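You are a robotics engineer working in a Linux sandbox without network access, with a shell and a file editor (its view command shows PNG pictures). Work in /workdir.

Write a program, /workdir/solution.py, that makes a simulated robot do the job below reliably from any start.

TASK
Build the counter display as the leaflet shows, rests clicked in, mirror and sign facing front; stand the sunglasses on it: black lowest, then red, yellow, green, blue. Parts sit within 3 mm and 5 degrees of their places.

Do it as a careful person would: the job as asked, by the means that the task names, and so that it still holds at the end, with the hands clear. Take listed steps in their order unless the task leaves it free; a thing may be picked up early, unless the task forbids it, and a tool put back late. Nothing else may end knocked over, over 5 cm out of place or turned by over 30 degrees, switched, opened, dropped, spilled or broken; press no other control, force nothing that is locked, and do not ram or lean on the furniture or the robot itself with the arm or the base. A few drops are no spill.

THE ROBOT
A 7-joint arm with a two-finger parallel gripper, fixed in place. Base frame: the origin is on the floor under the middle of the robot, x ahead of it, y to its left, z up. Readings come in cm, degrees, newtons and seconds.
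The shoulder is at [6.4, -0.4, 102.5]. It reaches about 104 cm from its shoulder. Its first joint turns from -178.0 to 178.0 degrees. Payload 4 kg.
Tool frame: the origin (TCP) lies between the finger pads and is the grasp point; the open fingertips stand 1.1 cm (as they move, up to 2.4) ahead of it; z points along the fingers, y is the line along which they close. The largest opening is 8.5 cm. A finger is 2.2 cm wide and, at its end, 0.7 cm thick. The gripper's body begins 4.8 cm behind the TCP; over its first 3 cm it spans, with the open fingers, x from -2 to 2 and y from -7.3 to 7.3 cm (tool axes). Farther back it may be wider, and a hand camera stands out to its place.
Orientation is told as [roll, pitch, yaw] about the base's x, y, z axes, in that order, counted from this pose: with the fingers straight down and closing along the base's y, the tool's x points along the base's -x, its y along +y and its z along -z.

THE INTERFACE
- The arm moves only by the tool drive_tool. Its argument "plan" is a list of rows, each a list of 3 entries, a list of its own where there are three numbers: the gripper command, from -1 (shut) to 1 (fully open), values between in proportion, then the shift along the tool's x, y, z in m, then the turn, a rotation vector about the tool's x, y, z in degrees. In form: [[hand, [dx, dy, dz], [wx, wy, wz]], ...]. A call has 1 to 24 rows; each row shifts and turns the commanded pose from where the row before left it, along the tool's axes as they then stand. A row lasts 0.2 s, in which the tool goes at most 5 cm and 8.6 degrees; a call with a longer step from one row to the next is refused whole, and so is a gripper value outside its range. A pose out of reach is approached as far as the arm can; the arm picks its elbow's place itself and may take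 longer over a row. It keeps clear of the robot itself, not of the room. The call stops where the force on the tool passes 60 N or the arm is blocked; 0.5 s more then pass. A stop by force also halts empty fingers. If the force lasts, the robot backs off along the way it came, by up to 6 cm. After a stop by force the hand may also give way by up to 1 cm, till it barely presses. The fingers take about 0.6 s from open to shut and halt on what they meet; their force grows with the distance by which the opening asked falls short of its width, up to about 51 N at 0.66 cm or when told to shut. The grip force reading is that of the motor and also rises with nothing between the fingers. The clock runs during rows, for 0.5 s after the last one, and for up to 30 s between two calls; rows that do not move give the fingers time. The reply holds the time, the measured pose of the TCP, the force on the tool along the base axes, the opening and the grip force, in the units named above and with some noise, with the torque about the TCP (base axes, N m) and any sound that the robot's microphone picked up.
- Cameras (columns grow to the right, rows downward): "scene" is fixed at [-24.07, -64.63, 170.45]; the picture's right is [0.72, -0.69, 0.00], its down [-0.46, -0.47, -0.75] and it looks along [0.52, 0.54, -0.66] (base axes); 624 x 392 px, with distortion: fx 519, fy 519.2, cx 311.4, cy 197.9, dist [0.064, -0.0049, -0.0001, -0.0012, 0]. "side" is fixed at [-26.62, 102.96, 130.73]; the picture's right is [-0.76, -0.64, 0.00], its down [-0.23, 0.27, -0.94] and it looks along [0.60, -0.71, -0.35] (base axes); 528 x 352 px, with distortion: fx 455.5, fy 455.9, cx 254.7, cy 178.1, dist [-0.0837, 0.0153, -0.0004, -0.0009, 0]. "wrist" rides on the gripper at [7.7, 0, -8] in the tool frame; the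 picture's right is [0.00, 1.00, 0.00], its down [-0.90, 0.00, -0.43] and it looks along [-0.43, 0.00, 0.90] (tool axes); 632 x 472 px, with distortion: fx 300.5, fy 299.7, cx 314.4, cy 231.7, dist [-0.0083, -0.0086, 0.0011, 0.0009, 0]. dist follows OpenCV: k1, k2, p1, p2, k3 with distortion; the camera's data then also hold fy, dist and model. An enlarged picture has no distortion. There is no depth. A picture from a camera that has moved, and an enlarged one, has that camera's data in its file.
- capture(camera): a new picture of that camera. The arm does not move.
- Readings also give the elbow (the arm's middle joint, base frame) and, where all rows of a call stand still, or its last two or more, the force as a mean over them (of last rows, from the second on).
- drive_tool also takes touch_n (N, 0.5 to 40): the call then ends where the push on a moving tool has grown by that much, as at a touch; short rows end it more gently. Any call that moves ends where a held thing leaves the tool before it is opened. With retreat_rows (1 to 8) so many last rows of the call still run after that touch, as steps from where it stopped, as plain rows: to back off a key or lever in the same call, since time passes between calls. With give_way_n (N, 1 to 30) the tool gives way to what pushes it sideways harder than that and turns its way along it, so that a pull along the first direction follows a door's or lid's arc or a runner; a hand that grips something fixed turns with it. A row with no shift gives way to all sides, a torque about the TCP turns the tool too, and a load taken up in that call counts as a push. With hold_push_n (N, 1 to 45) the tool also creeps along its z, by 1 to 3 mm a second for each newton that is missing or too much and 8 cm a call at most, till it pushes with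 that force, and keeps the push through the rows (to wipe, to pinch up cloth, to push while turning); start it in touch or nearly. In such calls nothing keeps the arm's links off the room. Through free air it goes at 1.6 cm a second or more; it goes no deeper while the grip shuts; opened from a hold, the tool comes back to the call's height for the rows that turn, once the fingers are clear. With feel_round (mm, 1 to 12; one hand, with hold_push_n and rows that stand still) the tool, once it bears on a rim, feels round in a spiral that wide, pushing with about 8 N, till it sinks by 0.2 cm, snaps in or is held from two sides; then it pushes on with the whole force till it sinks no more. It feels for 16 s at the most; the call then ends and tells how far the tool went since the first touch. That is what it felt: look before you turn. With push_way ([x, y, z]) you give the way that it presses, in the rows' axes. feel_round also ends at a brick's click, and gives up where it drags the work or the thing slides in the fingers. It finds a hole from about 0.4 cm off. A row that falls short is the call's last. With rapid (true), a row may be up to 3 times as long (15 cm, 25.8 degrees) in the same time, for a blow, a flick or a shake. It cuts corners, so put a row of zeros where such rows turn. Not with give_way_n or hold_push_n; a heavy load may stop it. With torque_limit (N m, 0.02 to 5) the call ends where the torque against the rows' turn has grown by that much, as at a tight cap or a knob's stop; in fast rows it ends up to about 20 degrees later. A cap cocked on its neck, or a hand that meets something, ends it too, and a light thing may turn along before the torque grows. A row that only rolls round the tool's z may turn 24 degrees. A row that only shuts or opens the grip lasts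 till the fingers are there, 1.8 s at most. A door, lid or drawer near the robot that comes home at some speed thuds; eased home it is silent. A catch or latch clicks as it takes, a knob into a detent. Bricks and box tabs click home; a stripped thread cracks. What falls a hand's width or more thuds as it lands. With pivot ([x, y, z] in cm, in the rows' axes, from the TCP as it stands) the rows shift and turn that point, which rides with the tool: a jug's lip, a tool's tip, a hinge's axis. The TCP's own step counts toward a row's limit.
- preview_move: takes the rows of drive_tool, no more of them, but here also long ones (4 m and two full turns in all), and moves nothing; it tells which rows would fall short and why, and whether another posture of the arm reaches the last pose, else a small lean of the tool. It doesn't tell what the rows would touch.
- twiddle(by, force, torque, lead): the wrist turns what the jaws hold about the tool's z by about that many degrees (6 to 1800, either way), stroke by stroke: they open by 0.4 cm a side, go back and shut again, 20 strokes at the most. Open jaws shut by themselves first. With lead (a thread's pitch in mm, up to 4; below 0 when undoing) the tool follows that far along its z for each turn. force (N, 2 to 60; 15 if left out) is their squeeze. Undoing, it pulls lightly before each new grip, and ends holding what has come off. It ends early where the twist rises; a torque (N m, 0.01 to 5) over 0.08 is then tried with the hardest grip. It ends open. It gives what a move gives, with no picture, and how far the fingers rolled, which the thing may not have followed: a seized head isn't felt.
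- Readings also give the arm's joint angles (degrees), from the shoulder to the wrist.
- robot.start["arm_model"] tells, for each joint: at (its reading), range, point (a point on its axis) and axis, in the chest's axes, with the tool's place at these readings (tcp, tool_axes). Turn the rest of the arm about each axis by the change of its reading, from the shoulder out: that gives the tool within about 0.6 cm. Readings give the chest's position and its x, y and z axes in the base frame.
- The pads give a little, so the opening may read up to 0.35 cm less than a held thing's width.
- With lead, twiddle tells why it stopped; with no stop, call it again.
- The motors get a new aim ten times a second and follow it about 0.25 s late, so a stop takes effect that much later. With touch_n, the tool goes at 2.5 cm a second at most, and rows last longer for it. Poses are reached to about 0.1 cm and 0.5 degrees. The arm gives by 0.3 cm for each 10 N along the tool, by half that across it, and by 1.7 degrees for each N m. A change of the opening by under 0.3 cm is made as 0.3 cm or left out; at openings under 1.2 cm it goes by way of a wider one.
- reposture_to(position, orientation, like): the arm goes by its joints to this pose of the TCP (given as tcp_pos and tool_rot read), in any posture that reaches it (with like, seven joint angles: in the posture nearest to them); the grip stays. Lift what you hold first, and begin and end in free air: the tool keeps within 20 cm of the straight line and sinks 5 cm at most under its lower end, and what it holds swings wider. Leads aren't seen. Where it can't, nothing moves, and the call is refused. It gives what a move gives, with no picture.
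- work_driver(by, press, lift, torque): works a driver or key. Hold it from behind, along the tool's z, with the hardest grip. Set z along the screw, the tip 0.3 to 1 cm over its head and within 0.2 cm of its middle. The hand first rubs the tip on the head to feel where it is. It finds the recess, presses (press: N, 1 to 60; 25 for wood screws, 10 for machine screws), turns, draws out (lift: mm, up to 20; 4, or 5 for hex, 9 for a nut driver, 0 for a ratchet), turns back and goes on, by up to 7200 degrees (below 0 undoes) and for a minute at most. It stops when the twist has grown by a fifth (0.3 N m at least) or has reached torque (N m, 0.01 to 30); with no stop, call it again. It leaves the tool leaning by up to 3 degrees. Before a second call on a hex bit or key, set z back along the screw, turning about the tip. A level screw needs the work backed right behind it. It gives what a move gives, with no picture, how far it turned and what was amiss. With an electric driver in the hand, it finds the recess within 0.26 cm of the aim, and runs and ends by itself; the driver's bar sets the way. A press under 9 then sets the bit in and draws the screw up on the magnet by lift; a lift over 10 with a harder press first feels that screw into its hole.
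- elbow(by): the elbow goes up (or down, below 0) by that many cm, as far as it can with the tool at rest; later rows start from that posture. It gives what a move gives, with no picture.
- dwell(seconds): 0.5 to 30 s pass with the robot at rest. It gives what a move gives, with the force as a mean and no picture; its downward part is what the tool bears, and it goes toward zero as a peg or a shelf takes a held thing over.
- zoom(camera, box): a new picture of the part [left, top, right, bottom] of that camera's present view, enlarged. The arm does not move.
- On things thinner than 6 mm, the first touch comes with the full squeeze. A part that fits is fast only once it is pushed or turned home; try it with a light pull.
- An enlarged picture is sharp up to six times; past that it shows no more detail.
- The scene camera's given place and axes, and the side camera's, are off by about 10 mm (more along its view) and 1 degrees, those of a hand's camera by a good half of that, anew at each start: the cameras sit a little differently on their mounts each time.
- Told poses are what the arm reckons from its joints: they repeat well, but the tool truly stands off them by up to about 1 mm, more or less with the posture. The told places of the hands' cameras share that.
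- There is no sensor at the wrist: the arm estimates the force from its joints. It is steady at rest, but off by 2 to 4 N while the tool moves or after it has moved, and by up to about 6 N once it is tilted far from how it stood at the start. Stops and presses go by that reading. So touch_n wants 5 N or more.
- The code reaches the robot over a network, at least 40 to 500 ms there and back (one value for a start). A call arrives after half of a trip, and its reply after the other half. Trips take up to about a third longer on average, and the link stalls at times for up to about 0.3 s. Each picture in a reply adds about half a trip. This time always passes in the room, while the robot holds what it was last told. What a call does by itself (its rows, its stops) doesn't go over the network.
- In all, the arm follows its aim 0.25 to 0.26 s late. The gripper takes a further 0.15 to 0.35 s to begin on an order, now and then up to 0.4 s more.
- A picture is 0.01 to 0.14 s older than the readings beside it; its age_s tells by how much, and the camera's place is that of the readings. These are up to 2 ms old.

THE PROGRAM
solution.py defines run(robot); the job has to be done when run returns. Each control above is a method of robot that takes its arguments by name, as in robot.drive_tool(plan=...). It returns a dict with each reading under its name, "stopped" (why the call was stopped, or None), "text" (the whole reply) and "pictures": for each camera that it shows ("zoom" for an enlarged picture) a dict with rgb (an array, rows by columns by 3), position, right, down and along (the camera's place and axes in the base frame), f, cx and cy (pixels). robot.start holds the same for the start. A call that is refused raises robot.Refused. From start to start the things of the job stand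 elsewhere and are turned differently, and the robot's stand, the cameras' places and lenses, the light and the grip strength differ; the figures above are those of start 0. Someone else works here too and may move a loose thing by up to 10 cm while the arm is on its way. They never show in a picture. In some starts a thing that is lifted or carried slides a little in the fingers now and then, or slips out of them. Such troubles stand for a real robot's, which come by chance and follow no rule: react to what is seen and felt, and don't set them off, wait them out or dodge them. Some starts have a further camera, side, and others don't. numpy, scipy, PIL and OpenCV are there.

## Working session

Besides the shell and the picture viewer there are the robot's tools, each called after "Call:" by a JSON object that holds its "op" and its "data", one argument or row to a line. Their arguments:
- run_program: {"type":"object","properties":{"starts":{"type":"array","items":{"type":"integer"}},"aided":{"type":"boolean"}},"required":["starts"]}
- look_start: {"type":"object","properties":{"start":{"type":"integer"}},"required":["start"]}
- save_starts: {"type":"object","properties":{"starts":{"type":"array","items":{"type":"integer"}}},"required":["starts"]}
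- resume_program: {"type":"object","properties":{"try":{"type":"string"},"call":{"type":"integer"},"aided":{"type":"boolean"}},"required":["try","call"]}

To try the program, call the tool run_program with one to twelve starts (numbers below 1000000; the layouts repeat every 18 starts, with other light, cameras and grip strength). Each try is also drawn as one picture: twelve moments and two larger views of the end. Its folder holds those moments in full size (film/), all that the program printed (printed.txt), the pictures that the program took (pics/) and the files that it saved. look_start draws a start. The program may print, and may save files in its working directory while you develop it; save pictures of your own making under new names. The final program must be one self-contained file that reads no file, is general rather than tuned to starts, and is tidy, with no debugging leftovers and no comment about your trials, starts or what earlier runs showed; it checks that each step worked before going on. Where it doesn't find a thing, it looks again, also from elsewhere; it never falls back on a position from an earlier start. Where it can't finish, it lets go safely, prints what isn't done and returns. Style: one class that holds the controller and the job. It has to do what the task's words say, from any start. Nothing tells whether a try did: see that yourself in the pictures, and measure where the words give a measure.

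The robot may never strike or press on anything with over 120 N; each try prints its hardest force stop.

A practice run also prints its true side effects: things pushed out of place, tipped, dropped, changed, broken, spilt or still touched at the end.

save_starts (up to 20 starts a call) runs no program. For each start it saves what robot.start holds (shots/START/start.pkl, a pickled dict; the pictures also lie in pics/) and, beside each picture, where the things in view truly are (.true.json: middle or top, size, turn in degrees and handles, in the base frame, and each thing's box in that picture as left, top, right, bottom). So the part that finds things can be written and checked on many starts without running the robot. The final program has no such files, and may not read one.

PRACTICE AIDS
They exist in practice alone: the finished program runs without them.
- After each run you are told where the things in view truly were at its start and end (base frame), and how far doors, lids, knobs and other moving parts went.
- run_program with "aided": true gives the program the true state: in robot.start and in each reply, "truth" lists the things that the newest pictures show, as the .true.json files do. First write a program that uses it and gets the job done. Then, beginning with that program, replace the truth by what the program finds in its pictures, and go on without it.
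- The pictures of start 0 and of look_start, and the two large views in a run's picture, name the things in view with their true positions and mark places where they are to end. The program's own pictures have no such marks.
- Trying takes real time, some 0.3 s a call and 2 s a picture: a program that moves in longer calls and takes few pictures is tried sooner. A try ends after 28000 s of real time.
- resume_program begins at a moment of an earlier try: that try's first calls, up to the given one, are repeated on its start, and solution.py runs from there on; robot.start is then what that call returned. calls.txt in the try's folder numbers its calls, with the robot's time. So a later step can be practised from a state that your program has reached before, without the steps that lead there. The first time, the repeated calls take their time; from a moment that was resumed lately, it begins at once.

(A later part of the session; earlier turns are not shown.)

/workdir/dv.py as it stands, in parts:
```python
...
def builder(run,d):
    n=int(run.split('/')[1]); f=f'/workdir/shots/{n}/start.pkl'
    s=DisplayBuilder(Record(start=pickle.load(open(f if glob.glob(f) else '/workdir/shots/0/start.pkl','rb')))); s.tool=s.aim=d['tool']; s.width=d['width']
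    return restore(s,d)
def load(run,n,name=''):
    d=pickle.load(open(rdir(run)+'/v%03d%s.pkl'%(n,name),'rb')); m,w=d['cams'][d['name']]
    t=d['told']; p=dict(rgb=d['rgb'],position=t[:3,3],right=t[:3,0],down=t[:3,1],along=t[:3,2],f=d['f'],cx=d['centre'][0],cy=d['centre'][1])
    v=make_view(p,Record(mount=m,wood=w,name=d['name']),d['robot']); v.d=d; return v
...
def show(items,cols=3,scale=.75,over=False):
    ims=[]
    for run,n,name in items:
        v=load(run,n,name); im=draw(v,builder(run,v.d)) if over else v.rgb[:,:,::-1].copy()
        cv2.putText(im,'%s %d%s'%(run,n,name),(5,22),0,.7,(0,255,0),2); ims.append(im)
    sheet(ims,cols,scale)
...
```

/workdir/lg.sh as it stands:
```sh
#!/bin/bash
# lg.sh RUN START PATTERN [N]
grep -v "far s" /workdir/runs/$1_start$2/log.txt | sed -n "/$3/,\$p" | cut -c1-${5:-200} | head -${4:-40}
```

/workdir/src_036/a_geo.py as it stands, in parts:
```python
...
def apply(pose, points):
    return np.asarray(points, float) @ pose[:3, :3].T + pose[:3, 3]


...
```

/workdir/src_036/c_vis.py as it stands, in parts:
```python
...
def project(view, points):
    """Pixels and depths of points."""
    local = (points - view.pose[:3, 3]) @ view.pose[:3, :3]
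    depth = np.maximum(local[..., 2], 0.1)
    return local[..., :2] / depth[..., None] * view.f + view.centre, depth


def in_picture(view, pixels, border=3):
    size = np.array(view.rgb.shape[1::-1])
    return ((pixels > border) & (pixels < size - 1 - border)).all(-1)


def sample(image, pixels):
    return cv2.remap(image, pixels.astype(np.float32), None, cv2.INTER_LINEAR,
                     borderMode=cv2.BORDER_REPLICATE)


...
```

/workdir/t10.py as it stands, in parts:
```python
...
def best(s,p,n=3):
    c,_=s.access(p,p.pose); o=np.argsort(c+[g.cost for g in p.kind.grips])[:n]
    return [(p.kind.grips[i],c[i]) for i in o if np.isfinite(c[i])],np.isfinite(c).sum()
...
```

Call:
{"op": "run_program", "data": {
  "starts": [0,3,6,12],
  "aided": true
}}

```text
start 0: the program ran to its end; ended at 1519 s after 840 calls; force stops 0; side effects: none; picture: runs/037_start0/film.png
truly, at the start (base frame, cm): stepped side middle [50.1, 21.2, 84.3], turned -90.0 degrees; stepped side middle [50.1, -6.2, 84.3], turned -90.0 degrees; display shelf middle [34.8, 35.5, 75.6], turned -90.0 degrees; black display sunglasses middle [53.1, -17.7, 77.3], turned -90.0 degrees; display shelf middle [40.8, 35.5, 75.6], turned -90.0 degrees; red display sunglasses middle [35.1, -17.7, 77.3], turned -90.0 degrees; display shelf middle [46.8, 35.5, 75.6], turned -90.0 degrees; yellow display sunglasses middle [59.1, -17.7, 77.3], turned -90.0 degrees; display shelf middle [52.8, 35.5, 75.6], turned -90.0 degrees; green display sunglasses middle [41.1, -17.7, 77.3], turned -90.0 degrees; display shelf middle [58.8, 35.5, 75.6], turned -90.0 degrees; blue display sunglasses middle [47.1, -17.7, 77.3], turned -90.0 degrees; display mirror middle [64.8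, -21.0, 80.5], turned -90.0 degrees; name sign middle [64.8, 35.5, 76.7], turned -90.0 degrees; nose rest middle [35.3, -30.5, 77.6], turned -90.0 degrees; nose rest middle [41.3, -30.5, 77.6], turned -90.0 degrees
truly, at the end (base frame, cm): stepped side middle [51.2, 15.7, 84.7], turned -90.0 degrees; stepped side middle [51.2, -0.8, 84.7], turned -90.0 degrees; display shelf middle [50.2, 7.5, 84.4], turned -90.0 degrees; black display sunglasses middle [40.1, 7.3, 81.4], turned -90.0 degrees; display shelf middle [40.6, 7.4, 78.8], turned -90.0 degrees; red display sunglasses middle [45.0, 7.5, 84.2], turned -89.0 degrees; display shelf middle [45.4, 7.5, 81.6], turned -90.0 degrees; yellow display sunglasses middle [52.2, 2.7, 86.9], turned -88.0 degrees; display shelf middle [55.1, 7.5, 87.2], turned -90.0 degrees; green display sunglasses middle [54.6, 7.4, 89.8], turned -89.0 degrees; display shelf middle [59.8, 7.5, 90.0], turned -90.0 degrees; blue display sunglasses middle [59.3, 7.5, 92.6], turned -90.0 degrees; display mirror middle [62.8, 9.5, 85.8], turned -175.0 degrees; name sign middle [46.1, 25.1, 77.5], turned -84.0 degrees; nose rest middle [40.5, 7.4, 80.8], turned -90.0 degrees; nose rest middle [45.3, 7.5, 83.6], turned -90.0 degrees
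notes DROP side 0 | DROP shelf 0 | nopick shelf | nopick shelf | nopick shelf | nopick shelf | nopick shelf | uns side 0 False | DROP shelf 4 | DROP rest 2 | DROP rest 4 | DROP sign 0 | GAVE UP sign 0 | DROP mirror 0 | GAVE UP mirror 0 | DROP gl 1 | DROP gl 2 | GAVE UP gl 2 | retry gl | retry gl real 2390

start 3: the program ran to its end; ended at 1616 s after 928 calls; force stops 0; side effects: none; picture: runs/037_start3/film.png
truly, at the start (base frame, cm): stepped side middle [60.1, 31.2, 84.3], turned -90.0 degrees; stepped side middle [60.1, 3.8, 84.3], turned -90.0 degrees; display shelf middle [44.8, 45.5, 75.6], turned -90.0 degrees; black display sunglasses middle [63.1, -7.7, 77.3], turned -90.0 degrees; display shelf middle [50.8, 45.5, 75.6], turned -90.0 degrees; red display sunglasses middle [45.1, -7.7, 77.3], turned -90.0 degrees; display shelf middle [56.8, 45.5, 75.6], turned -90.0 degrees; yellow display sunglasses middle [69.1, -7.7, 77.3], turned -90.0 degrees; display shelf middle [62.8, 45.5, 75.6], turned -90.0 degrees; green display sunglasses middle [51.1, -7.7, 77.3], turned -90.0 degrees; display shelf middle [68.8, 45.5, 75.6], turned -90.0 degrees; blue display sunglasses middle [57.1, -7.7, 77.3], turned -90.0 degrees; display mirror middle [74.8, -11.0, 80.5], turned -90.0 degrees; name sign middle [74.8, 45.5, 76.7], turned -90.0 degrees; nose rest middle [45.3, -20.5, 77.6], turned -90.0 degrees; nose rest middle [51.3, -20.5, 77.6], turned -90.0 degrees
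truly, at the end (base frame, cm): stepped side middle [61.3, 25.7, 84.7], turned -90.0 degrees; stepped side middle [61.3, 9.4, 84.7], turned -90.0 degrees; display shelf middle [55.5, 17.5, 81.6], turned -90.0 degrees; black display sunglasses middle [50.2, 17.4, 81.4], turned -91.0 degrees; display shelf middle [50.7, 17.5, 78.8], turned -90.0 degrees; red display sunglasses middle [79.1, -20.5, 75.1], turned 89.0 degrees; display shelf middle [60.3, 17.6, 84.4], turned -90.0 degrees; yellow display sunglasses middle [67.5, -7.7, 75.8], turned -87.0 degrees; display shelf middle [65.1, 17.6, 87.2], turned -90.0 degrees; green display sunglasses middle [64.7, 17.5, 89.8], turned -89.0 degrees; display shelf middle [69.9, 17.5, 90.0], turned -90.0 degrees; blue display sunglasses middle [57.2, -7.7, 77.3], turned -90.0 degrees; display mirror middle [83.3, -10.8, 74.1], turned -95.0 degrees; name sign middle [72.1, 45.3, 75.6], turned -89.0 degrees; nose rest middle [47.5, -15.4, 75.9], turned -38.0 degrees; nose rest middle [50.6, 17.5, 80.8], turned -90.0 degrees
notes DROP side 1 | DROP shelf 0 | DROP shelf 4 | DROP rest 0 | GAVE UP rest 4 | DROP sign 0 | GAVE UP sign 0 | DROP mirror 0 | GAVE UP mirror 0 | DROP gl 1 | nopick gl | nopick gl | nopick gl | nopick gl | nopick gl | nopick gl | nopick gl | nopick gl | nopick gl | nopick gl | GAVE UP gl 1 | GAVE UP gl 2 | DROP gl 3 | retry gl | retry gl | nopick gl | nopick gl | nopick gl | nopick gl | nopick gl | nopick gl | nopick gl | nopick gl | nopick gl | nopick gl | nopick gl | nopick gl | nopick gl | nopick gl | uns shelf 4 None real 2157

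start 6: the program ran to its end; ended at 820 s after 314 calls; force stops 0; side effects: none; picture: runs/037_start6/film.png
truly, at the start (base frame, cm): stepped side middle [60.1, 36.2, 84.3], turned -90.0 degrees; stepped side middle [60.1, 8.8, 84.3], turned -90.0 degrees; display shelf middle [44.8, 50.5, 75.6], turned -90.0 degrees; black display sunglasses middle [63.1, -2.7, 77.3], turned -90.0 degrees; display shelf middle [50.8, 50.5, 75.6], turned -90.0 degrees; red display sunglasses middle [45.1, -2.7, 77.3], turned -90.0 degrees; display shelf middle [56.8, 50.5, 75.6], turned -90.0 degrees; yellow display sunglasses middle [69.1, -2.7, 77.3], turned -90.0 degrees; display shelf middle [62.8, 50.5, 75.6], turned -90.0 degrees; green display sunglasses middle [51.1, -2.7, 77.3], turned -90.0 degrees; display shelf middle [68.8, 50.5, 75.6], turned -90.0 degrees; blue display sunglasses middle [57.1, -2.7, 77.3], turned -90.0 degrees; display mirror middle [74.8, -6.0, 80.5], turned -90.0 degrees; name sign middle [74.8, 50.5, 76.7], turned -90.0 degrees; nose rest middle [45.3, -15.5, 77.6], turned -90.0 degrees; nose rest middle [51.3, -15.5, 77.6], turned -90.0 degrees
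truly, at the end (base frame, cm): stepped side middle [60.4, 43.0, 76.6], turned -88.0 degrees; stepped side middle [61.6, 9.2, 84.3], turned -88.0 degrees; display shelf middle [44.9, 51.3, 75.6], turned -88.0 degrees; black display sunglasses middle [64.9, -1.3, 77.3], turned -88.0 degrees; display shelf middle [50.9, 51.5, 75.6], turned -88.0 degrees; red display sunglasses middle [46.9, -1.8, 77.3], turned -88.0 degrees; display shelf middle [56.9, 52.4, 75.6], turned -88.0 degrees; yellow display sunglasses middle [70.9, -1.1, 77.3], turned -88.0 degrees; display shelf middle [62.9, 52.6, 75.6], turned -87.0 degrees; green display sunglasses middle [52.9, -1.7, 77.3], turned -88.0 degrees; display shelf middle [68.9, 52.9, 75.6], turned -87.0 degrees; blue display sunglasses middle [58.9, -1.5, 77.3], turned -88.0 degrees; display mirror middle [76.8, -4.3, 80.5], turned -88.0 degrees; name sign middle [74.9, 52.2, 76.7], turned -88.0 degrees; nose rest middle [47.4, -14.6, 77.6], turned -88.0 degrees; nose rest middle [53.4, -14.5, 77.6], turned -88.0 degrees
Not done: side 1, side 2, shelf 1, shelf 2, shelf 3, shelf 4, shelf 5, rest 1, rest 2, rest 3, rest 4, rest 5, sign 1, mirror 1, glasses 1, glasses 2, glasses 3, glasses 4, glasses 5
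notes DROP side 0 | SLIP side | nopick side | retry side | retry side | SLIP side | GAVE UP side 0 real 1956

start 12: the program ran to its end; ended at 1568 s after 804 calls; force stops 0; side effects: none; picture: runs/037_start12/film.png
truly, at the start (base frame, cm): stepped side middle [50.1, 16.2, 84.3], turned -90.0 degrees; stepped side middle [50.1, -11.2, 84.3], turned -90.0 degrees; display shelf middle [34.8, 30.5, 75.6], turned -90.0 degrees; black display sunglasses middle [53.1, -22.7, 77.3], turned -90.0 degrees; display shelf middle [40.8, 30.5, 75.6], turned -90.0 degrees; red display sunglasses middle [35.1, -22.7, 77.3], turned -90.0 degrees; display shelf middle [46.8, 30.5, 75.6], turned -90.0 degrees; yellow display sunglasses middle [59.1, -22.7, 77.3], turned -90.0 degrees; display shelf middle [52.8, 30.5, 75.6], turned -90.0 degrees; green display sunglasses middle [41.1, -22.7, 77.3], turned -90.0 degrees; display shelf middle [58.8, 30.5, 75.6], turned -90.0 degrees; blue display sunglasses middle [47.1, -22.7, 77.3], turned -90.0 degrees; display mirror middle [64.8, -26.0, 80.5], turned -90.0 degrees; name sign middle [64.8, 30.5, 76.7], turned -90.0 degrees; nose rest middle [35.3, -35.5, 77.6], turned -90.0 degrees; nose rest middle [41.3, -35.5, 77.6], turned -90.0 degrees
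truly, at the end (base frame, cm): stepped side middle [51.2, 11.2, 84.7], turned -92.0 degrees; stepped side middle [50.8, -5.1, 84.7], turned -92.0 degrees; display shelf middle [40.4, 3.4, 78.8], turned -92.0 degrees; black display sunglasses middle [39.9, 3.8, 81.4], turned -90.0 degrees; display shelf middle [50.0, 3.1, 84.4], turned -92.0 degrees; red display sunglasses middle [44.8, 3.3, 84.2], turned -91.0 degrees; display shelf middle [45.2, 3.2, 81.6], turned -92.0 degrees; yellow display sunglasses middle [49.6, 3.0, 87.0], turned -91.0 degrees; display shelf middle [54.8, 2.9, 87.2], turned -92.0 degrees; green display sunglasses middle [54.4, 2.9, 89.8], turned -91.0 degrees; display shelf middle [59.5, 2.8, 90.0], turned -92.0 degrees; blue display sunglasses middle [60.7, 2.8, 91.5], turned -92.0 degrees; display mirror middle [63.0, 2.7, 95.8], turned -92.0 degrees; name sign middle [43.3, 19.8, 75.9], turned -82.0 degrees; nose rest middle [40.3, -8.2, 75.9], turned -78.0 degrees; nose rest middle [40.3, 3.4, 80.8], turned -92.0 degrees
notes DROP side 1 | DROP shelf 1 | DROP shelf 4 | DROP rest 0 | GAVE UP rest 4 | DROP sign 0 | uns shelf 4 False | GAVE UP sign 0 | DROP mirror 0 | DROP gl 0 | DROP gl 1 | uns shelf 4 False | nopick gl | uns gl 4 None | uns gl 4 None | uns gl 1 False | uns gl 1 False | uns gl 1 False | GAVE UP gl 4 | uns gl 1 False | uns gl 1 False real 2210
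```

```bash
cd /workdir
for d in runs/0[0-3]*; do case $d in runs/037*) continue;; esac; [ -f $d/printed.txt ] && grep -o "SLIP [a-z]* t[0-9]*" $d/printed.txt | sed "s|^|$d |" | tr '\n' ';'; done; echo; for n in 0 3 12; do echo == $n; ./lg.sh 037 $n "DROP.*sign" 40 170 | sed '/GAVE UP/q'; done
```

```text
runs/019_start3 SLIP shelf t279;runs/019_start3 SLIP shelf t303;runs/019_start8 SLIP shelf t238;runs/029_start13 SLIP shelf t225;runs/029_start13 SLIP shelf t326;runs/029_start3 SLIP glasses t730;runs/029_start8 SLIP shelf t267;runs/032_start18 SLIP shelf t140;runs/032_start18 SLIP shelf t226;runs/032_start20 SLIP mirror t598;runs/032_start25 SLIP rest t515;runs/034_start25 SLIP side t83;runs/034_start31 SLIP shelf t160;runs/034_start31 SLIP glasses t570;runs/034_start34 SLIP rest t381;runs/034_start34 SLIP glasses t858;
== 0
DROP c579 sign 0 row 6 of 19 [-3.51 15.56 14.68 | -0.3 -5.1 -0.1] w 0.0
   v143 t947 c583 q [ 12  13   3 107 -27  55 -85] w 2.99
   v144 t952 c585 q [ 119   14   63  126   29   33 -171] w 2.99
   v145 t954 c587 q [  69   46   36   63   -5   88 -128] w 2.99
  stock not sign False 0.34/0.13 167 [-0.20 0.05 -0.01 | 0.0 -0.1 0.1] 
STOCK True 3 v145
  stock sign  [-1.20 40.24 0.14 | 173.2 -90.0 98.4] TRUE[ -2.95 -25.8    4.71] y-86 t30
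   v146 t959 c589 q [ 15  15  43  79 -32  95 -64] w 2.99
   v147 t961 c591 q [  56    6   35   85    5   80 -111] w 2.99
   v148 t963 c593 q [  57   30   33   63    6   98 -115] w 2.99
   disp True 0.77 1346 [-0.14 0.10 -0.06 | 0.0 0.0 -0.0]
NO MOVE ('sign', 0)
   v149 t968 c595 q [  8  28  37  78  -8  80 -63] w 2.99
   v150 t971 c597 q [  61   18   31   87    9   77 -122] w 2.99
   v151 t976 c599 q [-56   8   2 112 -26  56  72] w 2.99
   v152 t981 c601 q [ 51  18 -22 102  36  58 -91] w 2.99
   v153 t987 c604 q [ 18  42 -17  51  -2  94  59] w 2.99
   v154 t990 c606 q [-28   7 -11  99 -17  70 111] w 2.99
  stock not sign False 0.58/0.03 188 [-0.00 -0.05 0.19 | -1.7 0.1 0.2] TRUE[ -2.95 -25.8    4.71] y-86 t30
  stock not sign False 0.12/0.08 77 [0.22 0.02 0.00 | 0.0 0.1 -0.0] 
STOCK True 6 v154
  stock sign  [12.66 -0.73 5.04 | 9.9 -78.7 -8.8] TRUE[-15.21  16.9   -0.51] y-86 t30
NO MOVE ('sign', 0)
GAVE UP sign 0
== 3
DROP c376 sign 0 row 1 of 18 [14.90 28.34 14.46 | 5.0 -11.6 -0.2] w 0.0
   v77 t607 c380 q [ 14  62 -24  26   3  80  66] w 3.0
   v78 t610 c382 q [46 43  0 68 30 50 28] w 3.0
   v79 t612 c384 q [46 56 -3 35 26 77 42] w 3.0
  stock not sign False 0.34/0.06 268 [0.31 0.12 0.02 | 0.0 -0.0 -0.1] 
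STOCK True 3 v79
  stock sign  [13.54 27.76 0.29 | -54.3 -90.0 55.6] TRUE[-0.09  0.06  0.47] y-89 t106
NO MOVE ('sign', 0)
   v80 t623 c387 q [ 11  40  30  57 -10  91 -77] w 3.0
   v81 t626 c389 q [  54   38   31   56    0   89 -117] w 3.0
   v82 t631 c391 q [-47   8 -14 112 -20  46  44] w 3.0
   v83 t636 c393 q [ 50  35 -21  76  39  66 -81] w 3.0
   v84 t640 c395 q [ 23  56 -48  29  32  98  44] w 3.0
   v85 t645 c398 q [-21  20 -28  84  -5  66  86] w 3.0
STOCK True 6 v85
NO MOVE ('sign', 0)
GAVE UP sign 0
== 12
DROP c437 sign 0 row 8 of 19 [-9.77 10.13 14.64 | 0.1 -3.1 -0.9] w 0.0
   v99 t863 c441 q [  5  10  15 110 -27  66 -68] w 3.0
   ! t866.9 [28.81, 19.14, 95.34] [1.5, 0.9, -1.2] w 3.0 ['out of reach, approached as far as the arm can: row 9 (row 9: joint 7 at it']
   v100 t867 c443 q [ 112    4   47  131   34   49 -175] w 3.0
   v101 t870 c445 q [  73   30   34   92    4   74 -131] w 3.0
  stock not sign False 0.33/0.24 99 [0.09 -0.14 0.00 | 0.0 0.0 -0.5] 
STOCK True 3 v101
  stock sign  [-5.17 17.47 0.22 | 119.4 -90.0 -110.6] TRUE[-0.16 -0.07  0.81] y-82 t89
   v102 t875 c447 q [ 12  17  48  78 -34  98 -58] w 3.0
   v103 t878 c449 q [  60    7   39   87    9   80 -112] w 3.0
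   v104 t880 c451 q [  58   26   38   69    7   93 -111] w 3.0
   disp True 0.78 1349 [-0.03 0.04 0.02 | 0.0 0.0 0.1]
   seated False 0.81/0.79 630 [-0.02 0.00 0.06 | 0.4 6.3 0.2] TRUE[-0.04 -0.12 -0.16] y-91 t0
   v105 t880 c452 q [  58   26   38   69    7   93 -111] w 3.0
   disp True 0.74 1430 [0.03 0.01 -0.02 | 0.0 0.0 -0.0] TRUE[ 0.02 -0.19 -0.05] y-92 t0 TRUE[-0.05 -0.23 -0.02] y-92 t0
   seated True 0.80/0.78 599 [0.02 -0.03 -0.04 | 0.1 0.3 0.2] TRUE[ 0.02 -0.14 -0.06] y-91 t0
NO MOVE ('sign', 0)
   v106 t890 c456 q [  4  31  40  75 -10  80 -56] w 3.0
   v107 t894 c458 q [  60   14   36   92   10   74 -117] w 3.0
   v108 t900 c460 q [-66  13  -4 105 -25  58  73] w 3.0
   v109 t905 c462 q [ 45  12 -24 109  34  55 -87] w 3.0
   v110 t912 c465 q [ 13  39 -17  58  -1  91  64] w 3.0
   v111 t916 c467 q [-35  10 -11  96 -17  72 118] w 3.0
STOCK True 6 v111
NO MOVE ('sign', 0)
GAVE UP sign 0
```

```bash
cd /workdir && python3 - <<'EOF'
from dv import *
show([('037/0',143,''),('037/0',145,''),('037/3',78,''),('037/3',79,''),('037/12',99,''),('037/12',101,'')],3,.75)
EOF
```

```text
(no output)
```

View /workdir/v/a.png

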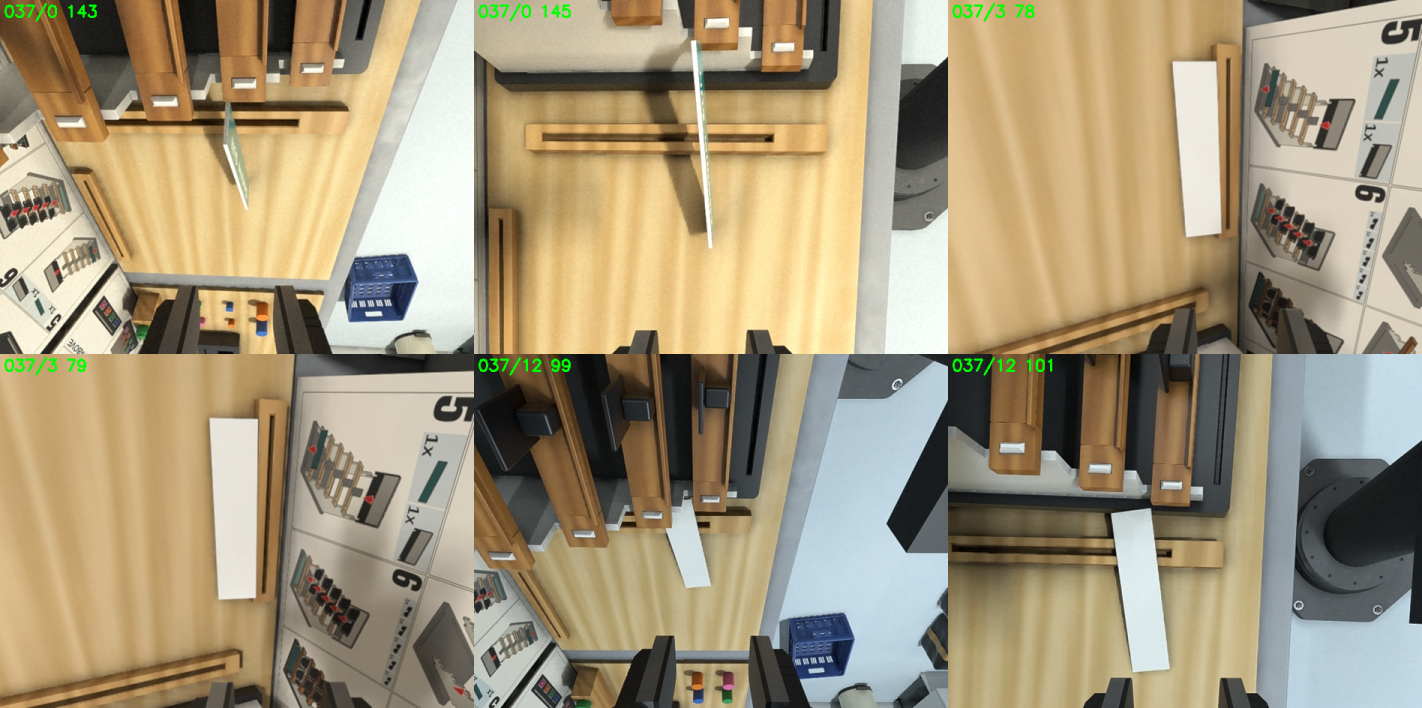

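```bash
cd /workdir && cat t17.py; F='^   v[0-9]|^   disp|^   held'; for n in 0 3 12; do echo == $n; ./lg.sh 037 $n "DROP.*mirror" 60 170 | grep -Ev "$F" | sed '/GAVE UP\|DROP.*glasses/q'; done; for n in 3 12; do echo == $n; ./lg.sh 037 $n "DROP.*rest" 400 170 | grep -E "DROP|stock|STOCK|NO MOVE|GAVE" | sed '/GAVE UP/q'; done
```

```text
exec(open('/workdir/dv.py').read())
import time
def truth(s,p,T):
    e=p.shape.edges.reshape(-1,3); c=apply(p.pose,(e.min(0)+e.max(0))/2)
    T=[t for t in T if p.name in t['name'] and (p.colour or '') in t['name']]
    if not T: return ''
    t=min(T,key=lambda t:np.linalg.norm(t['centre']-c))
    return 'TRUE%s y%.0f t%d'%((t['centre']-c).round(2),t['yaw'],t['tilt']) if np.linalg.norm(t['centre']-c)<3 or p.name!='rest' else ''
def stock(run,ns,pick=lambda p:False,survey=False):
    V=[load(run,n) for n in ns]
    s=builder(run,pickle.load(open(sorted(glob.glob(rdir(run)+'/s_*.pkl'),key=lambda f:int(f.split('s_')[-1][:-4]))[0],'rb')) if survey else V[-1].d)
    for v in V: v.camera=s.wrist; v.pose=v.told@s.wrist.mount
    if survey:
        for p in s.parts: p.pose=None
        s.set_kit(s.base.pose,s.tray.pose)
    for p in s.parts:
        if pick(p): p.pose=None
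    old=[p.pose for p in s.parts]; t=time.time(); r=s.take_stock(V); print(run,r,'%.0fs'%(time.time()-t)); ch=[]
    for p,o in zip(s.parts,old):
        if p.pose is None: print('   none',p.name,p.colour); continue
        if o is None or difference(o,p.pose)[0]>.6:
            q=inverse(s.tray.pose)@p.pose; ch.append(p); tr=truth(s,p,sum([v.d['truth'] for v in V],[]))
            if survey and p.name in('shelf','glasses') and q[2,2]>.99 and q[0,0]>.99 and 'y-90' in tr and abs(q[2,3])<.15: continue
            f=s.sighting(V,p,p.pose,(.1,.1,.1,1,1,1),.2); print('  ',p.name,p.colour or '',q[:3,3],'x',q[:3,0],'up',q[2,:3],'%.2f/%.2f'%(f.support,f.weakest),tr)
    return s,V,ch
if 't17' in sys.argv[0]:
    stock('032/18',(33,34,35)); stock('032/18',range(36,42)); stock('029/3',(84,85,86)); stock('030/2',(1,2,3))
    for n in (28,29,22,25): stock('032/%d'%n,range(2,8),survey=True)
== 0
DROP c615 mirror 0 row 10 of 14 [12.92 -0.93 21.53 | 0.2 0.0 0.3] w 0.0
  stock not mirror False 0.00/0.00 0 [0.00 -0.00 0.00 | 0.0 0.0 -0.0] 
STOCK True 3 v158
  stock mirror  [7.74 -0.03 1.80 | 127.3 -90.0 -127.4] TRUE[9.54 2.07 9.16] y-180 t90
NO MOVE ('mirror', 0)
  stock not sign False 0.33/0.13 171 [-0.01 0.01 0.00 | -0.1 0.2 -0.0] TRUE[-15.21  18.2   -2.81] y-84 t7
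  stock not mirror False 0.31/0.19 186 [-0.01 -0.02 -0.03 | 0.3 -0.2 0.1] TRUE[9.54 2.07 9.16] y-180 t90
  stock not sign False 0.12/0.09 77 [0.23 0.02 0.00 | 0.0 0.1 -0.0] 
  stock not mirror False 0.01/0.00 143 [0.05 0.04 0.00 | -0.0 -0.0 0.1] 
STOCK True 6 v167
  stock sign  [-11.16 -1.06 2.02 | -171.7 -73.1 172.6] TRUE[ 8.57 18.54  1.02] y-84 t7
  stock mirror  [8.19 0.81 1.81 | -67.3 -90.0 67.2] TRUE[9.09 1.23 9.13] y-180 t90
NO MOVE ('mirror', 0)
GAVE UP mirror 0
== 3
DROP c406 mirror 0 row 2 of 14 [16.20 -28.82 18.51 | -1.2 -9.5 -0.0] w 0.0
  stock not glasses False 0.13/0.05 756 [-0.04 0.04 -0.00 | 0.0 -0.4 0.3] TRUE[-1.93  0.09 -1.43] y-87 t102
  stock not mirror False 0.14/0.02 396 [-0.20 -0.11 0.00 | 0.0 -0.5 0.1] 
  stock not glasses False 0.14/0.07 747 [-0.09 0.01 -0.01 | -0.1 -0.5 1.2] 
STOCK True 3 v89
  stock mirror  [28.47 -28.72 -0.69 | 163.0 -89.2 -168.4] TRUE[0.04 0.01 0.02] y-95 t90
  stock glasses yellow [9.71 -25.04 1.44 | -177.0 -80.1 -179.9] TRUE[-0.07  0.04 -0.18] y-87 t102
NO MOVE ('mirror', 0)
STOCK True 6 v95
NO MOVE ('mirror', 0)
GAVE UP mirror 0
== 12
DROP c477 mirror 0 row 1 of 14 [14.60 -28.53 14.51 | 0.2 -0.2 -0.2] w 0.0
  stock not rest False 0.35/0.32 41 [-0.00 -0.06 0.03 | 0.0 -0.0 -0.0] TRUE[-1.1  -0.75  0.77] y-57 t59
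STOCK True 3 v115
  stock rest  [-8.55 -12.23 3.88 | 178.5 -53.0 80.5] TRUE[-1.66 -0.1  -1.  ] y-57 t59
  stock mirror  [14.55 -28.47 0.20 | -0.0 -0.5 -0.1] TRUE[-0.05 -0.1  -0.07] y-90 t0
MOVE t957 c486 mirror 0 from [14.55 -28.47 0.20 | -0.0 -0.5 -0.1] grip 0.3 [ 0.   -3.   10.25] dir [ 0.  0. -1.] cam [-0. -1.  0.] tilts 0 0 cost 0.8 
   seen mirror True 0.82/0.62 150 [0.00 -0.00 0.00 | 0.1 0.2 -0.0] TRUE[-0.07 -0.09 -0.07] y-90 t0
   picked True w 0.29 F [-0.6  0.2 -1.4]
   wipe x True calls 504 516
   threaded True left 1.34 F [2.6 0.4 0.3] lat [-0.21  0.16]
   seated True 0.71/0.64 493 [0.11 0.06 0.02 | 0.0 -0.2 0.1] TRUE[-0.05 -0.15  0.02] y-92 t0
MOVE t1014 c521 glasses 0 from [2.67 -25.24 0.04 | -0.1 5.6 -0.3] grip 1.3 [ 0.25 -3.6   3.75] dir [ 0.  0. -1.] cam [-0. -1.  0.] tilts 2 3 cost 0.0 
   seen glasses True 0.64/0.24 479 [0.05 -0.03 -0.00 | 0.0 -0.8 -0.1] TRUE[-0.27 -0.09  0.01] y-90 t6
   picked True w 1.27 F [-0.3  1.3  0.2]
DROP c530 glasses 0 row 1 of 13 [1.92 -23.61 12.32 | -0.3 2.6 -0.4] w 0.0
== 3
DROP c232 rest 0 row 12 of 56 [-14.27 -28.29 11.04 | -0.2 0.6 85.2] w 0.0
  stock not rest False 0.04/0.02 155 [-0.05 -0.04 -0.00 | -0.0 0.0 0.0] 
STOCK True 3 v53
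  stock rest  [-11.59 -31.46 0.99 | 90.0 -25.1 -38.6] TRUE[-0.07 -0.03  0.06] y-38 t90
NO MOVE ('rest', 4)
STOCK True 6 v75
NO MOVE ('rest', 4)
GAVE UP rest 4
== 12
DROP c298 rest 0 row 8 of 15 [-11.17 -7.26 11.10 | 0.0 0.2 -1.1] w 0.0
  stock not rest False 0.00/0.00 0 [0.00 0.00 0.00 | 0.0 0.0 -0.0] 
STOCK True 3 v72
  stock rest  [-7.55 -9.43 1.85 | -159.7 -62.1 -169.3] TRUE[-1.17 -0.66  0.75] y-56 t59
NO MOVE ('rest', 4)
STOCK True 6 v97
NO MOVE ('rest', 4)
GAVE UP rest 4
```

```bash
cd /workdir && python3 - <<'EOF'
from dv import *
show([('037/0',157,''),('037/0',158,''),('037/3',88,''),('037/3',52,''),('037/12',70,''),('037/12',71,'')],3,.75)
EOF
F='^   v[0-9]|^   disp|^   held'; for n in 0 3 12; do echo == $n; ./lg.sh 037 $n "DROP.*glasses" 900 150 | grep -E "DROP|stock [a-z]* [a-z]* \[|NO MOVE|GAVE|MOVE|picked F|seated [FN]" | grep -v "stock sign\|stock mirror\|stock rest" | cut -c1-170| head -24; done
```

```text
== 0
DROP c674 glasses 1 row 0 of 11 [-15.15 -25.16 10.27 | 0.5 4.1 -0.3] w 0.0
  stock glasses red [-15.19 -25.30 0.13 | -0.2 4.9 -0.1] TRUE[-0.36 -0.46  0.44] y-90 t7
MOVE t1160 c682 glasses 1 from [-15.19 -25.30 0.13 | -0.2 4.9 -0.1] grip 1.3 [ 0.25 -3.6   3.75] dir [ 0.  0. -1.] cam [-0. -1.  0.] tilts 2 3 cost 0.
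MOVE t1187 c705 glasses 2 from [8.89 -25.12 0.11 | 0.3 3.8 0.6] grip 1.3 [ 0.25 -3.6   3.75] dir [ 0.  0. -1.] cam [-0. -1.  0.] tilts 2 3 cost 0.0 
DROP c714 glasses 2 row 9 of 14 [-0.54 -0.00 16.70 | -0.0 -3.2 -0.0] w 0.0
NO MOVE ('glasses', 2)
NO MOVE ('glasses', 2)
GAVE UP glasses 2
MOVE t1333 c755 glasses 3 from [-9.28 -25.13 0.04 | 0.1 5.4 -0.2] grip 1.3 [ 0.25 -3.6   3.75] dir [ 0.  0. -1.] cam [-0. -1.  0.] tilts 2 3 cost 0.0 
MOVE t1400 c781 glasses 4 from [-3.29 -25.14 -0.02 | -0.0 5.3 -0.4] grip 1.3 [ 0.25 -3.6   3.75] dir [ 0.  0. -1.] cam [-0. -1.  0.] tilts 2 3 cost 0.
== 3
DROP c460 glasses 1 row 5 of 11 [-8.15 -7.22 11.08 | 0.2 -1.4 -0.2] w 0.0
  stock glasses red [-13.17 -15.26 1.10 | 32.2 73.1 2.4] TRUE[-0.08  0.01  0.17] y-119 t76
MOVE t813 c474 glasses 1 from [-13.17 -15.26 1.10 | 32.2 73.1 2.4] grip 4.7999393187687325 [0.27 3.6  2.33] dir [ 0.94  0.26 -0.2 ] cam [ 0. -1. -0.] 
  stock glasses red [19.63 -38.30 1.65 | 1.3 68.7 177.0] TRUE[-0.66  0.21 -0.67] y87 t17
MOVE t857 c502 glasses 1 from [19.63 -38.30 1.65 | 1.3 68.7 177.0] grip 1.3 [0.25 3.42 3.77] dir [ 0.   -0.17 -0.98] cam [-0. -1.  0.] tilts 6 3 cost 
   picked False w 2.88 F [-2.1  1.6  2.8]
  stock glasses red [19.53 -37.97 0.88 | -8.1 55.7 177.5] TRUE[-0.67  0.41 -0.39] y95 t17
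MOVE t913 c520 glasses 1 from [19.53 -37.97 0.88 | -8.1 55.7 177.5] grip 1.3 [0.25 3.6  3.75] dir [ 0.  0. -1.] cam [-0. -1.  0.] tilts 2 3 cost 0.0 
   picked False w 2.88 F [-1.5  2.   1.8]
  stock glasses red [20.90 -37.79 0.99 | 154.8 -82.0 -151.7] TRUE[ 0.37  0.02 -0.65] y89 t82
MOVE t972 c537 glasses 1 from [20.90 -37.79 0.99 | 154.8 -82.0 -151.7] grip 4.82396046264615 [-0.11 -3.6   2.41] dir [-0.97 -0.26 -0.01] cam [ 0. -1. 
   picked False w 6.48 F [-2.1  1.5  1. ]
MOVE t999 c548 glasses 1 from [20.94 -37.81 0.93 | 157.0 -81.6 -154.4] grip 4.82396046264615 [-0.39 -3.6   2.41] dir [-1.    0.   -0.01] cam [ 0.  1. 
   picked False w 6.48 F [-1.2  0.6 -0.1]
MOVE t1016 c558 glasses 1 from [20.96 -37.84 0.90 | 158.5 -81.1 -155.7] grip 4.82396046264615 [-0.11 -3.6   2.41] dir [-0.97 -0.26 -0.01] cam [-0.  1.
   picked False w 6.48 F [-2.1  0.9  0.8]
MOVE t1027 c567 glasses 1 from [20.97 -37.84 0.88 | 159.0 -81.1 -156.3] grip 4.82396046264615 [-0.39 -3.6   2.41] dir [-1.    0.   -0.01] cam [ 0.  1.
   picked False w 5.59 F [-1.5  0.2  1.3]
MOVE t1039 c576 glasses 1 from [20.99 -37.85 0.87 | 159.9 -80.8 -157.3] grip 4.82396046264615 [-0.39 -3.6   2.41] dir [-1.    0.   -0.01] cam [ 0.  1.
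   picked False w 6.48 F [-2.   1.1  0.4]
MOVE t1051 c585 glasses 1 from [20.99 -37.85 0.85 | 160.9 -80.6 -158.3] grip 4.82396046264615 [-0.39 -3.6   2.41] dir [-1.    0.   -0.01] cam [ 0.  1.
   picked False w 5.59 F [-2.   0.5  1.5]
MOVE t1065 c595 glasses 1 from [20.98 -37.86 0.84 | 160.9 -80.7 -158.4] grip 4.82396046264615 [-0.39 -3.6   2.41] dir [-1.    0.   -0.01] cam [ 0.  1.
   picked False w 6.48 F [-2.8  0.5  1.9]
== 12
DROP c530 glasses 0 row 1 of 13 [1.92 -23.61 12.32 | -0.3 2.6 -0.4] w 0.0
  stock glasses black [2.71 -25.16 0.05 | 0.1 4.4 -1.4] TRUE[-0.25 -0.49 -0.01] y-91 t4
MOVE t1047 c538 glasses 0 from [2.71 -25.16 0.05 | 0.1 4.4 -1.4] grip 1.3 [ 0.25 -3.6   3.75] dir [ 0.  0. -1.] cam [-0. -1.  0.] tilts 2 3 cost 0.0 
MOVE t1093 c562 glasses 1 from [-15.33 -25.22 0.02 | 0.1 5.3 -0.1] grip 1.3 [ 0.25 -3.6   3.75] dir [ 0.  0. -1.] cam [-0. -1.  0.] tilts 2 3 cost 0.0
DROP c569 glasses 1 row 5 of 11 [-8.54 -7.30 11.14 | 0.0 -1.2 -1.4] w 0.0
  stock glasses red [-15.21 -25.33 -0.00 | -0.0 3.9 -0.5] TRUE[ 5.59  8.39 -0.76] y-160 t90
   seated False 0.80/0.77 625 [-0.00 -0.02 0.08 | 0.5 6.2 0.4] TRUE[-0.05 -0.12 -0.2 ] y-91 t0
MOVE t1137 c586 glasses 1 from [-15.21 -25.33 -0.00 | -0.0 3.9 -0.5] grip 1.3 [ 0.25 -3.6   3.75] dir [ 0.  0. -1.] cam [-0. -1.  0.] tilts 2 3 cost 0
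   picked False w 3.0 F [-1.2  1.   0.7]
  stock glasses red [-10.09 -14.61 1.71 | 80.1 82.0 10.0] TRUE[ 0.01 -0.09  0.07] y-160 t90
MOVE t1157 c595 glasses 1 from [-10.09 -14.61 1.71 | 80.1 82.0 10.0] grip 4.7999393187687325 [0.27 3.6  2.33] dir [ 0.94  0.26 -0.2 ] cam [ 0. -1. -0.
  stock glasses red [16.68 -37.71 -0.56 | -5.3 8.8 174.6] TRUE[ 0.36  0.01 -0.25] y85 t13
MOVE t1219 c623 glasses 1 from [16.68 -37.71 -0.56 | -5.3 8.8 174.6] grip 1.3 [0.25 3.6  3.75] dir [ 0.  0. -1.] cam [-0. -1.  0.] tilts 2 3 cost 0.0 
MOVE t1279 c646 glasses 2 from [8.70 -25.16 0.13 | 0.2 4.3 0.3] grip 1.3 [ 0.25 -3.6   3.75] dir [ 0.  0. -1.] cam [-0. -1.  0.] tilts 2 3 cost 0.0 
MOVE t1318 c669 glasses 3 from [-9.31 -25.21 0.09 | 0.3 4.4 -1.8] grip 1.3 [ 0.25 -3.6   3.75] dir [ 0.  0. -1.] cam [-0. -1.  0.] tilts 2 3 cost 0.0 
MOVE t1357 c692 glasses 4 from [-3.33 -25.19 0.10 | 0.2 5.2 -0.2] grip 0.4 [-0.23  3.    4.52] dir [ 0.  0. -1.] cam [-0. -1.  0.] tilts 2 7 cost 9.2 
   seated None 0.11/0.09 695 [-0.22 -0.01 -0.21 | -0.3 -0.8 0.5] TRUE[ 1.43 -0.05 -1.15] y-92 t63
   seated None 0.19/0.18 1297 [0.76 0.16 -0.87 | -2.5 17.9 6.0] TRUE[ 1.43 -0.05 -1.15] y-92 t63
  stock glasses blue [8.19 0.34 15.58 | 5.3 65.6 3.9] TRUE[-0.1  -0.14  0.25] y-92 t63
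   seated False 0.66/0.50 436 [0.24 0.00 -0.05 | 0.2 1.9 0.2] TRUE[-0.36 -0.14 -0.  ] y-91 t6
   seated False 0.62/0.37 826 [0.15 0.05 0.01 | 0.2 3.1 0.3] TRUE[-0.34 -0.18 -0.02] y-91 t6
   seated False 0.60/0.38 1363 [-0.05 -0.05 0.05 | 0.2 5.6 0.6] TRUE[-0.25 -0.08 -0.04] y-91 t6
MOVE t1460 c750 glasses 1 from [-5.72 0.64 7.00 | 0.3 5.6 -0.9] grip 0.4 [-0.23 -3.    4.52] dir [ 0.  0. -1.] cam [ 0. -1.  0.] tilts 2 3 cost 8.0 
NO MOVE ('glasses', 4)
```

View /workdir/v/a.png

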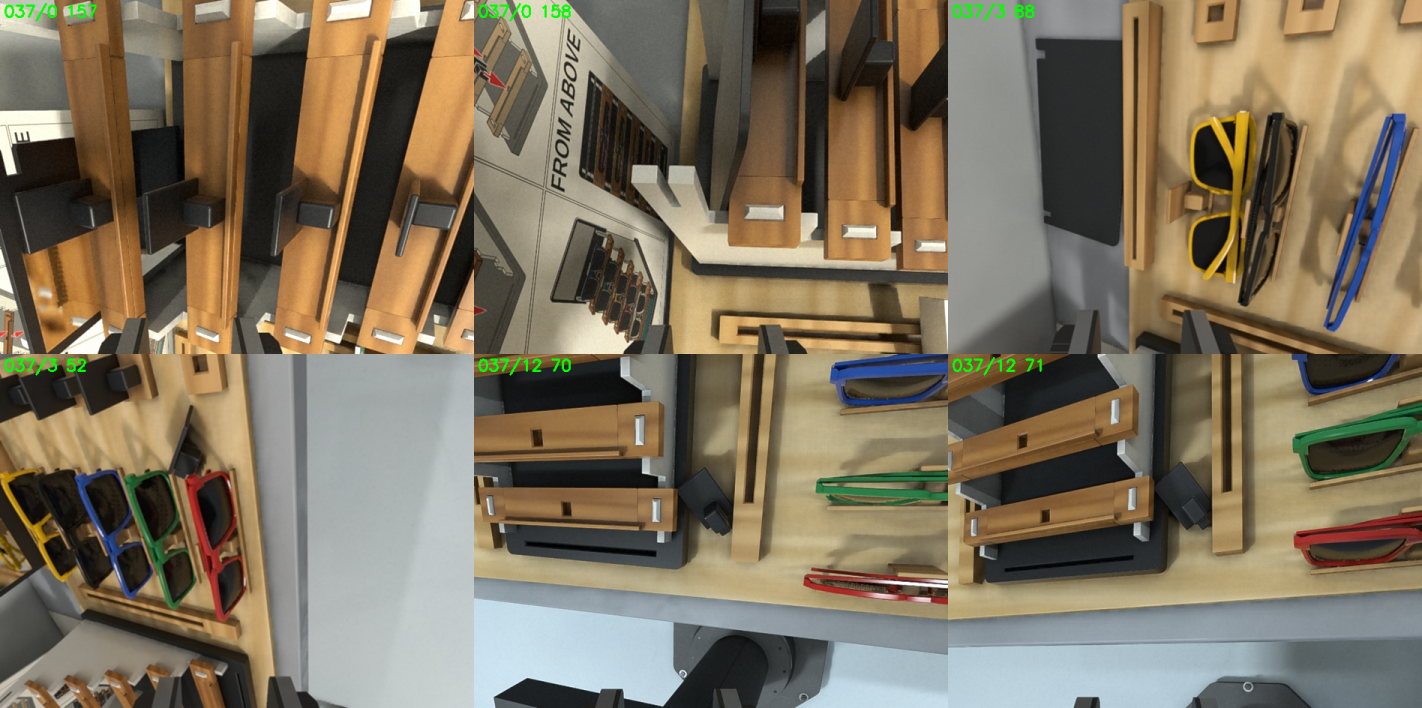

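```bash
cd /workdir && cat > t.py <<'EOF'
from dv import *
ims=[]
for run in ('034/19','034/21','034/23','034/26','034/28','034/30','034/31','034/32','034/33','034/34','034/35','037/6'):
    s=builder(run,load(run,9).d); best=None
    xs,ys=np.arange(-30,-10,.1),np.arange(14,56,.1)
    G=np.stack(np.meshgrid(xs,ys,[-.9],indexing='ij'),-1)[:,:,0]
    for n in (1,5,6):
        v=load(run,n); v.pose=v.told@s.wrist.mount
        px,_=project(v,apply(s.tray.pose,G)); c=in_picture(v,px).mean()
        if best is None or c>best[0]: best=c,sample(v.rgb,px)*in_picture(v,px)[...,None]
    im=best[1][::-1,::-1,::-1].copy()
    for x in (-17.5,-20,-21,-22):
        r=int(round(len(xs)-1-(x+30)/.1)); im[r,::8]=(255,0,255)
    cv2.putText(im,run,(5,15),0,.5,(0,255,0),1); ims.append(im)
cv2.imwrite('v/a.png',np.vstack([np.hstack(ims[i:i+3]) for i in range(0,12,3)]))
EOF
python3 t.py
```

```text
(no output)
```

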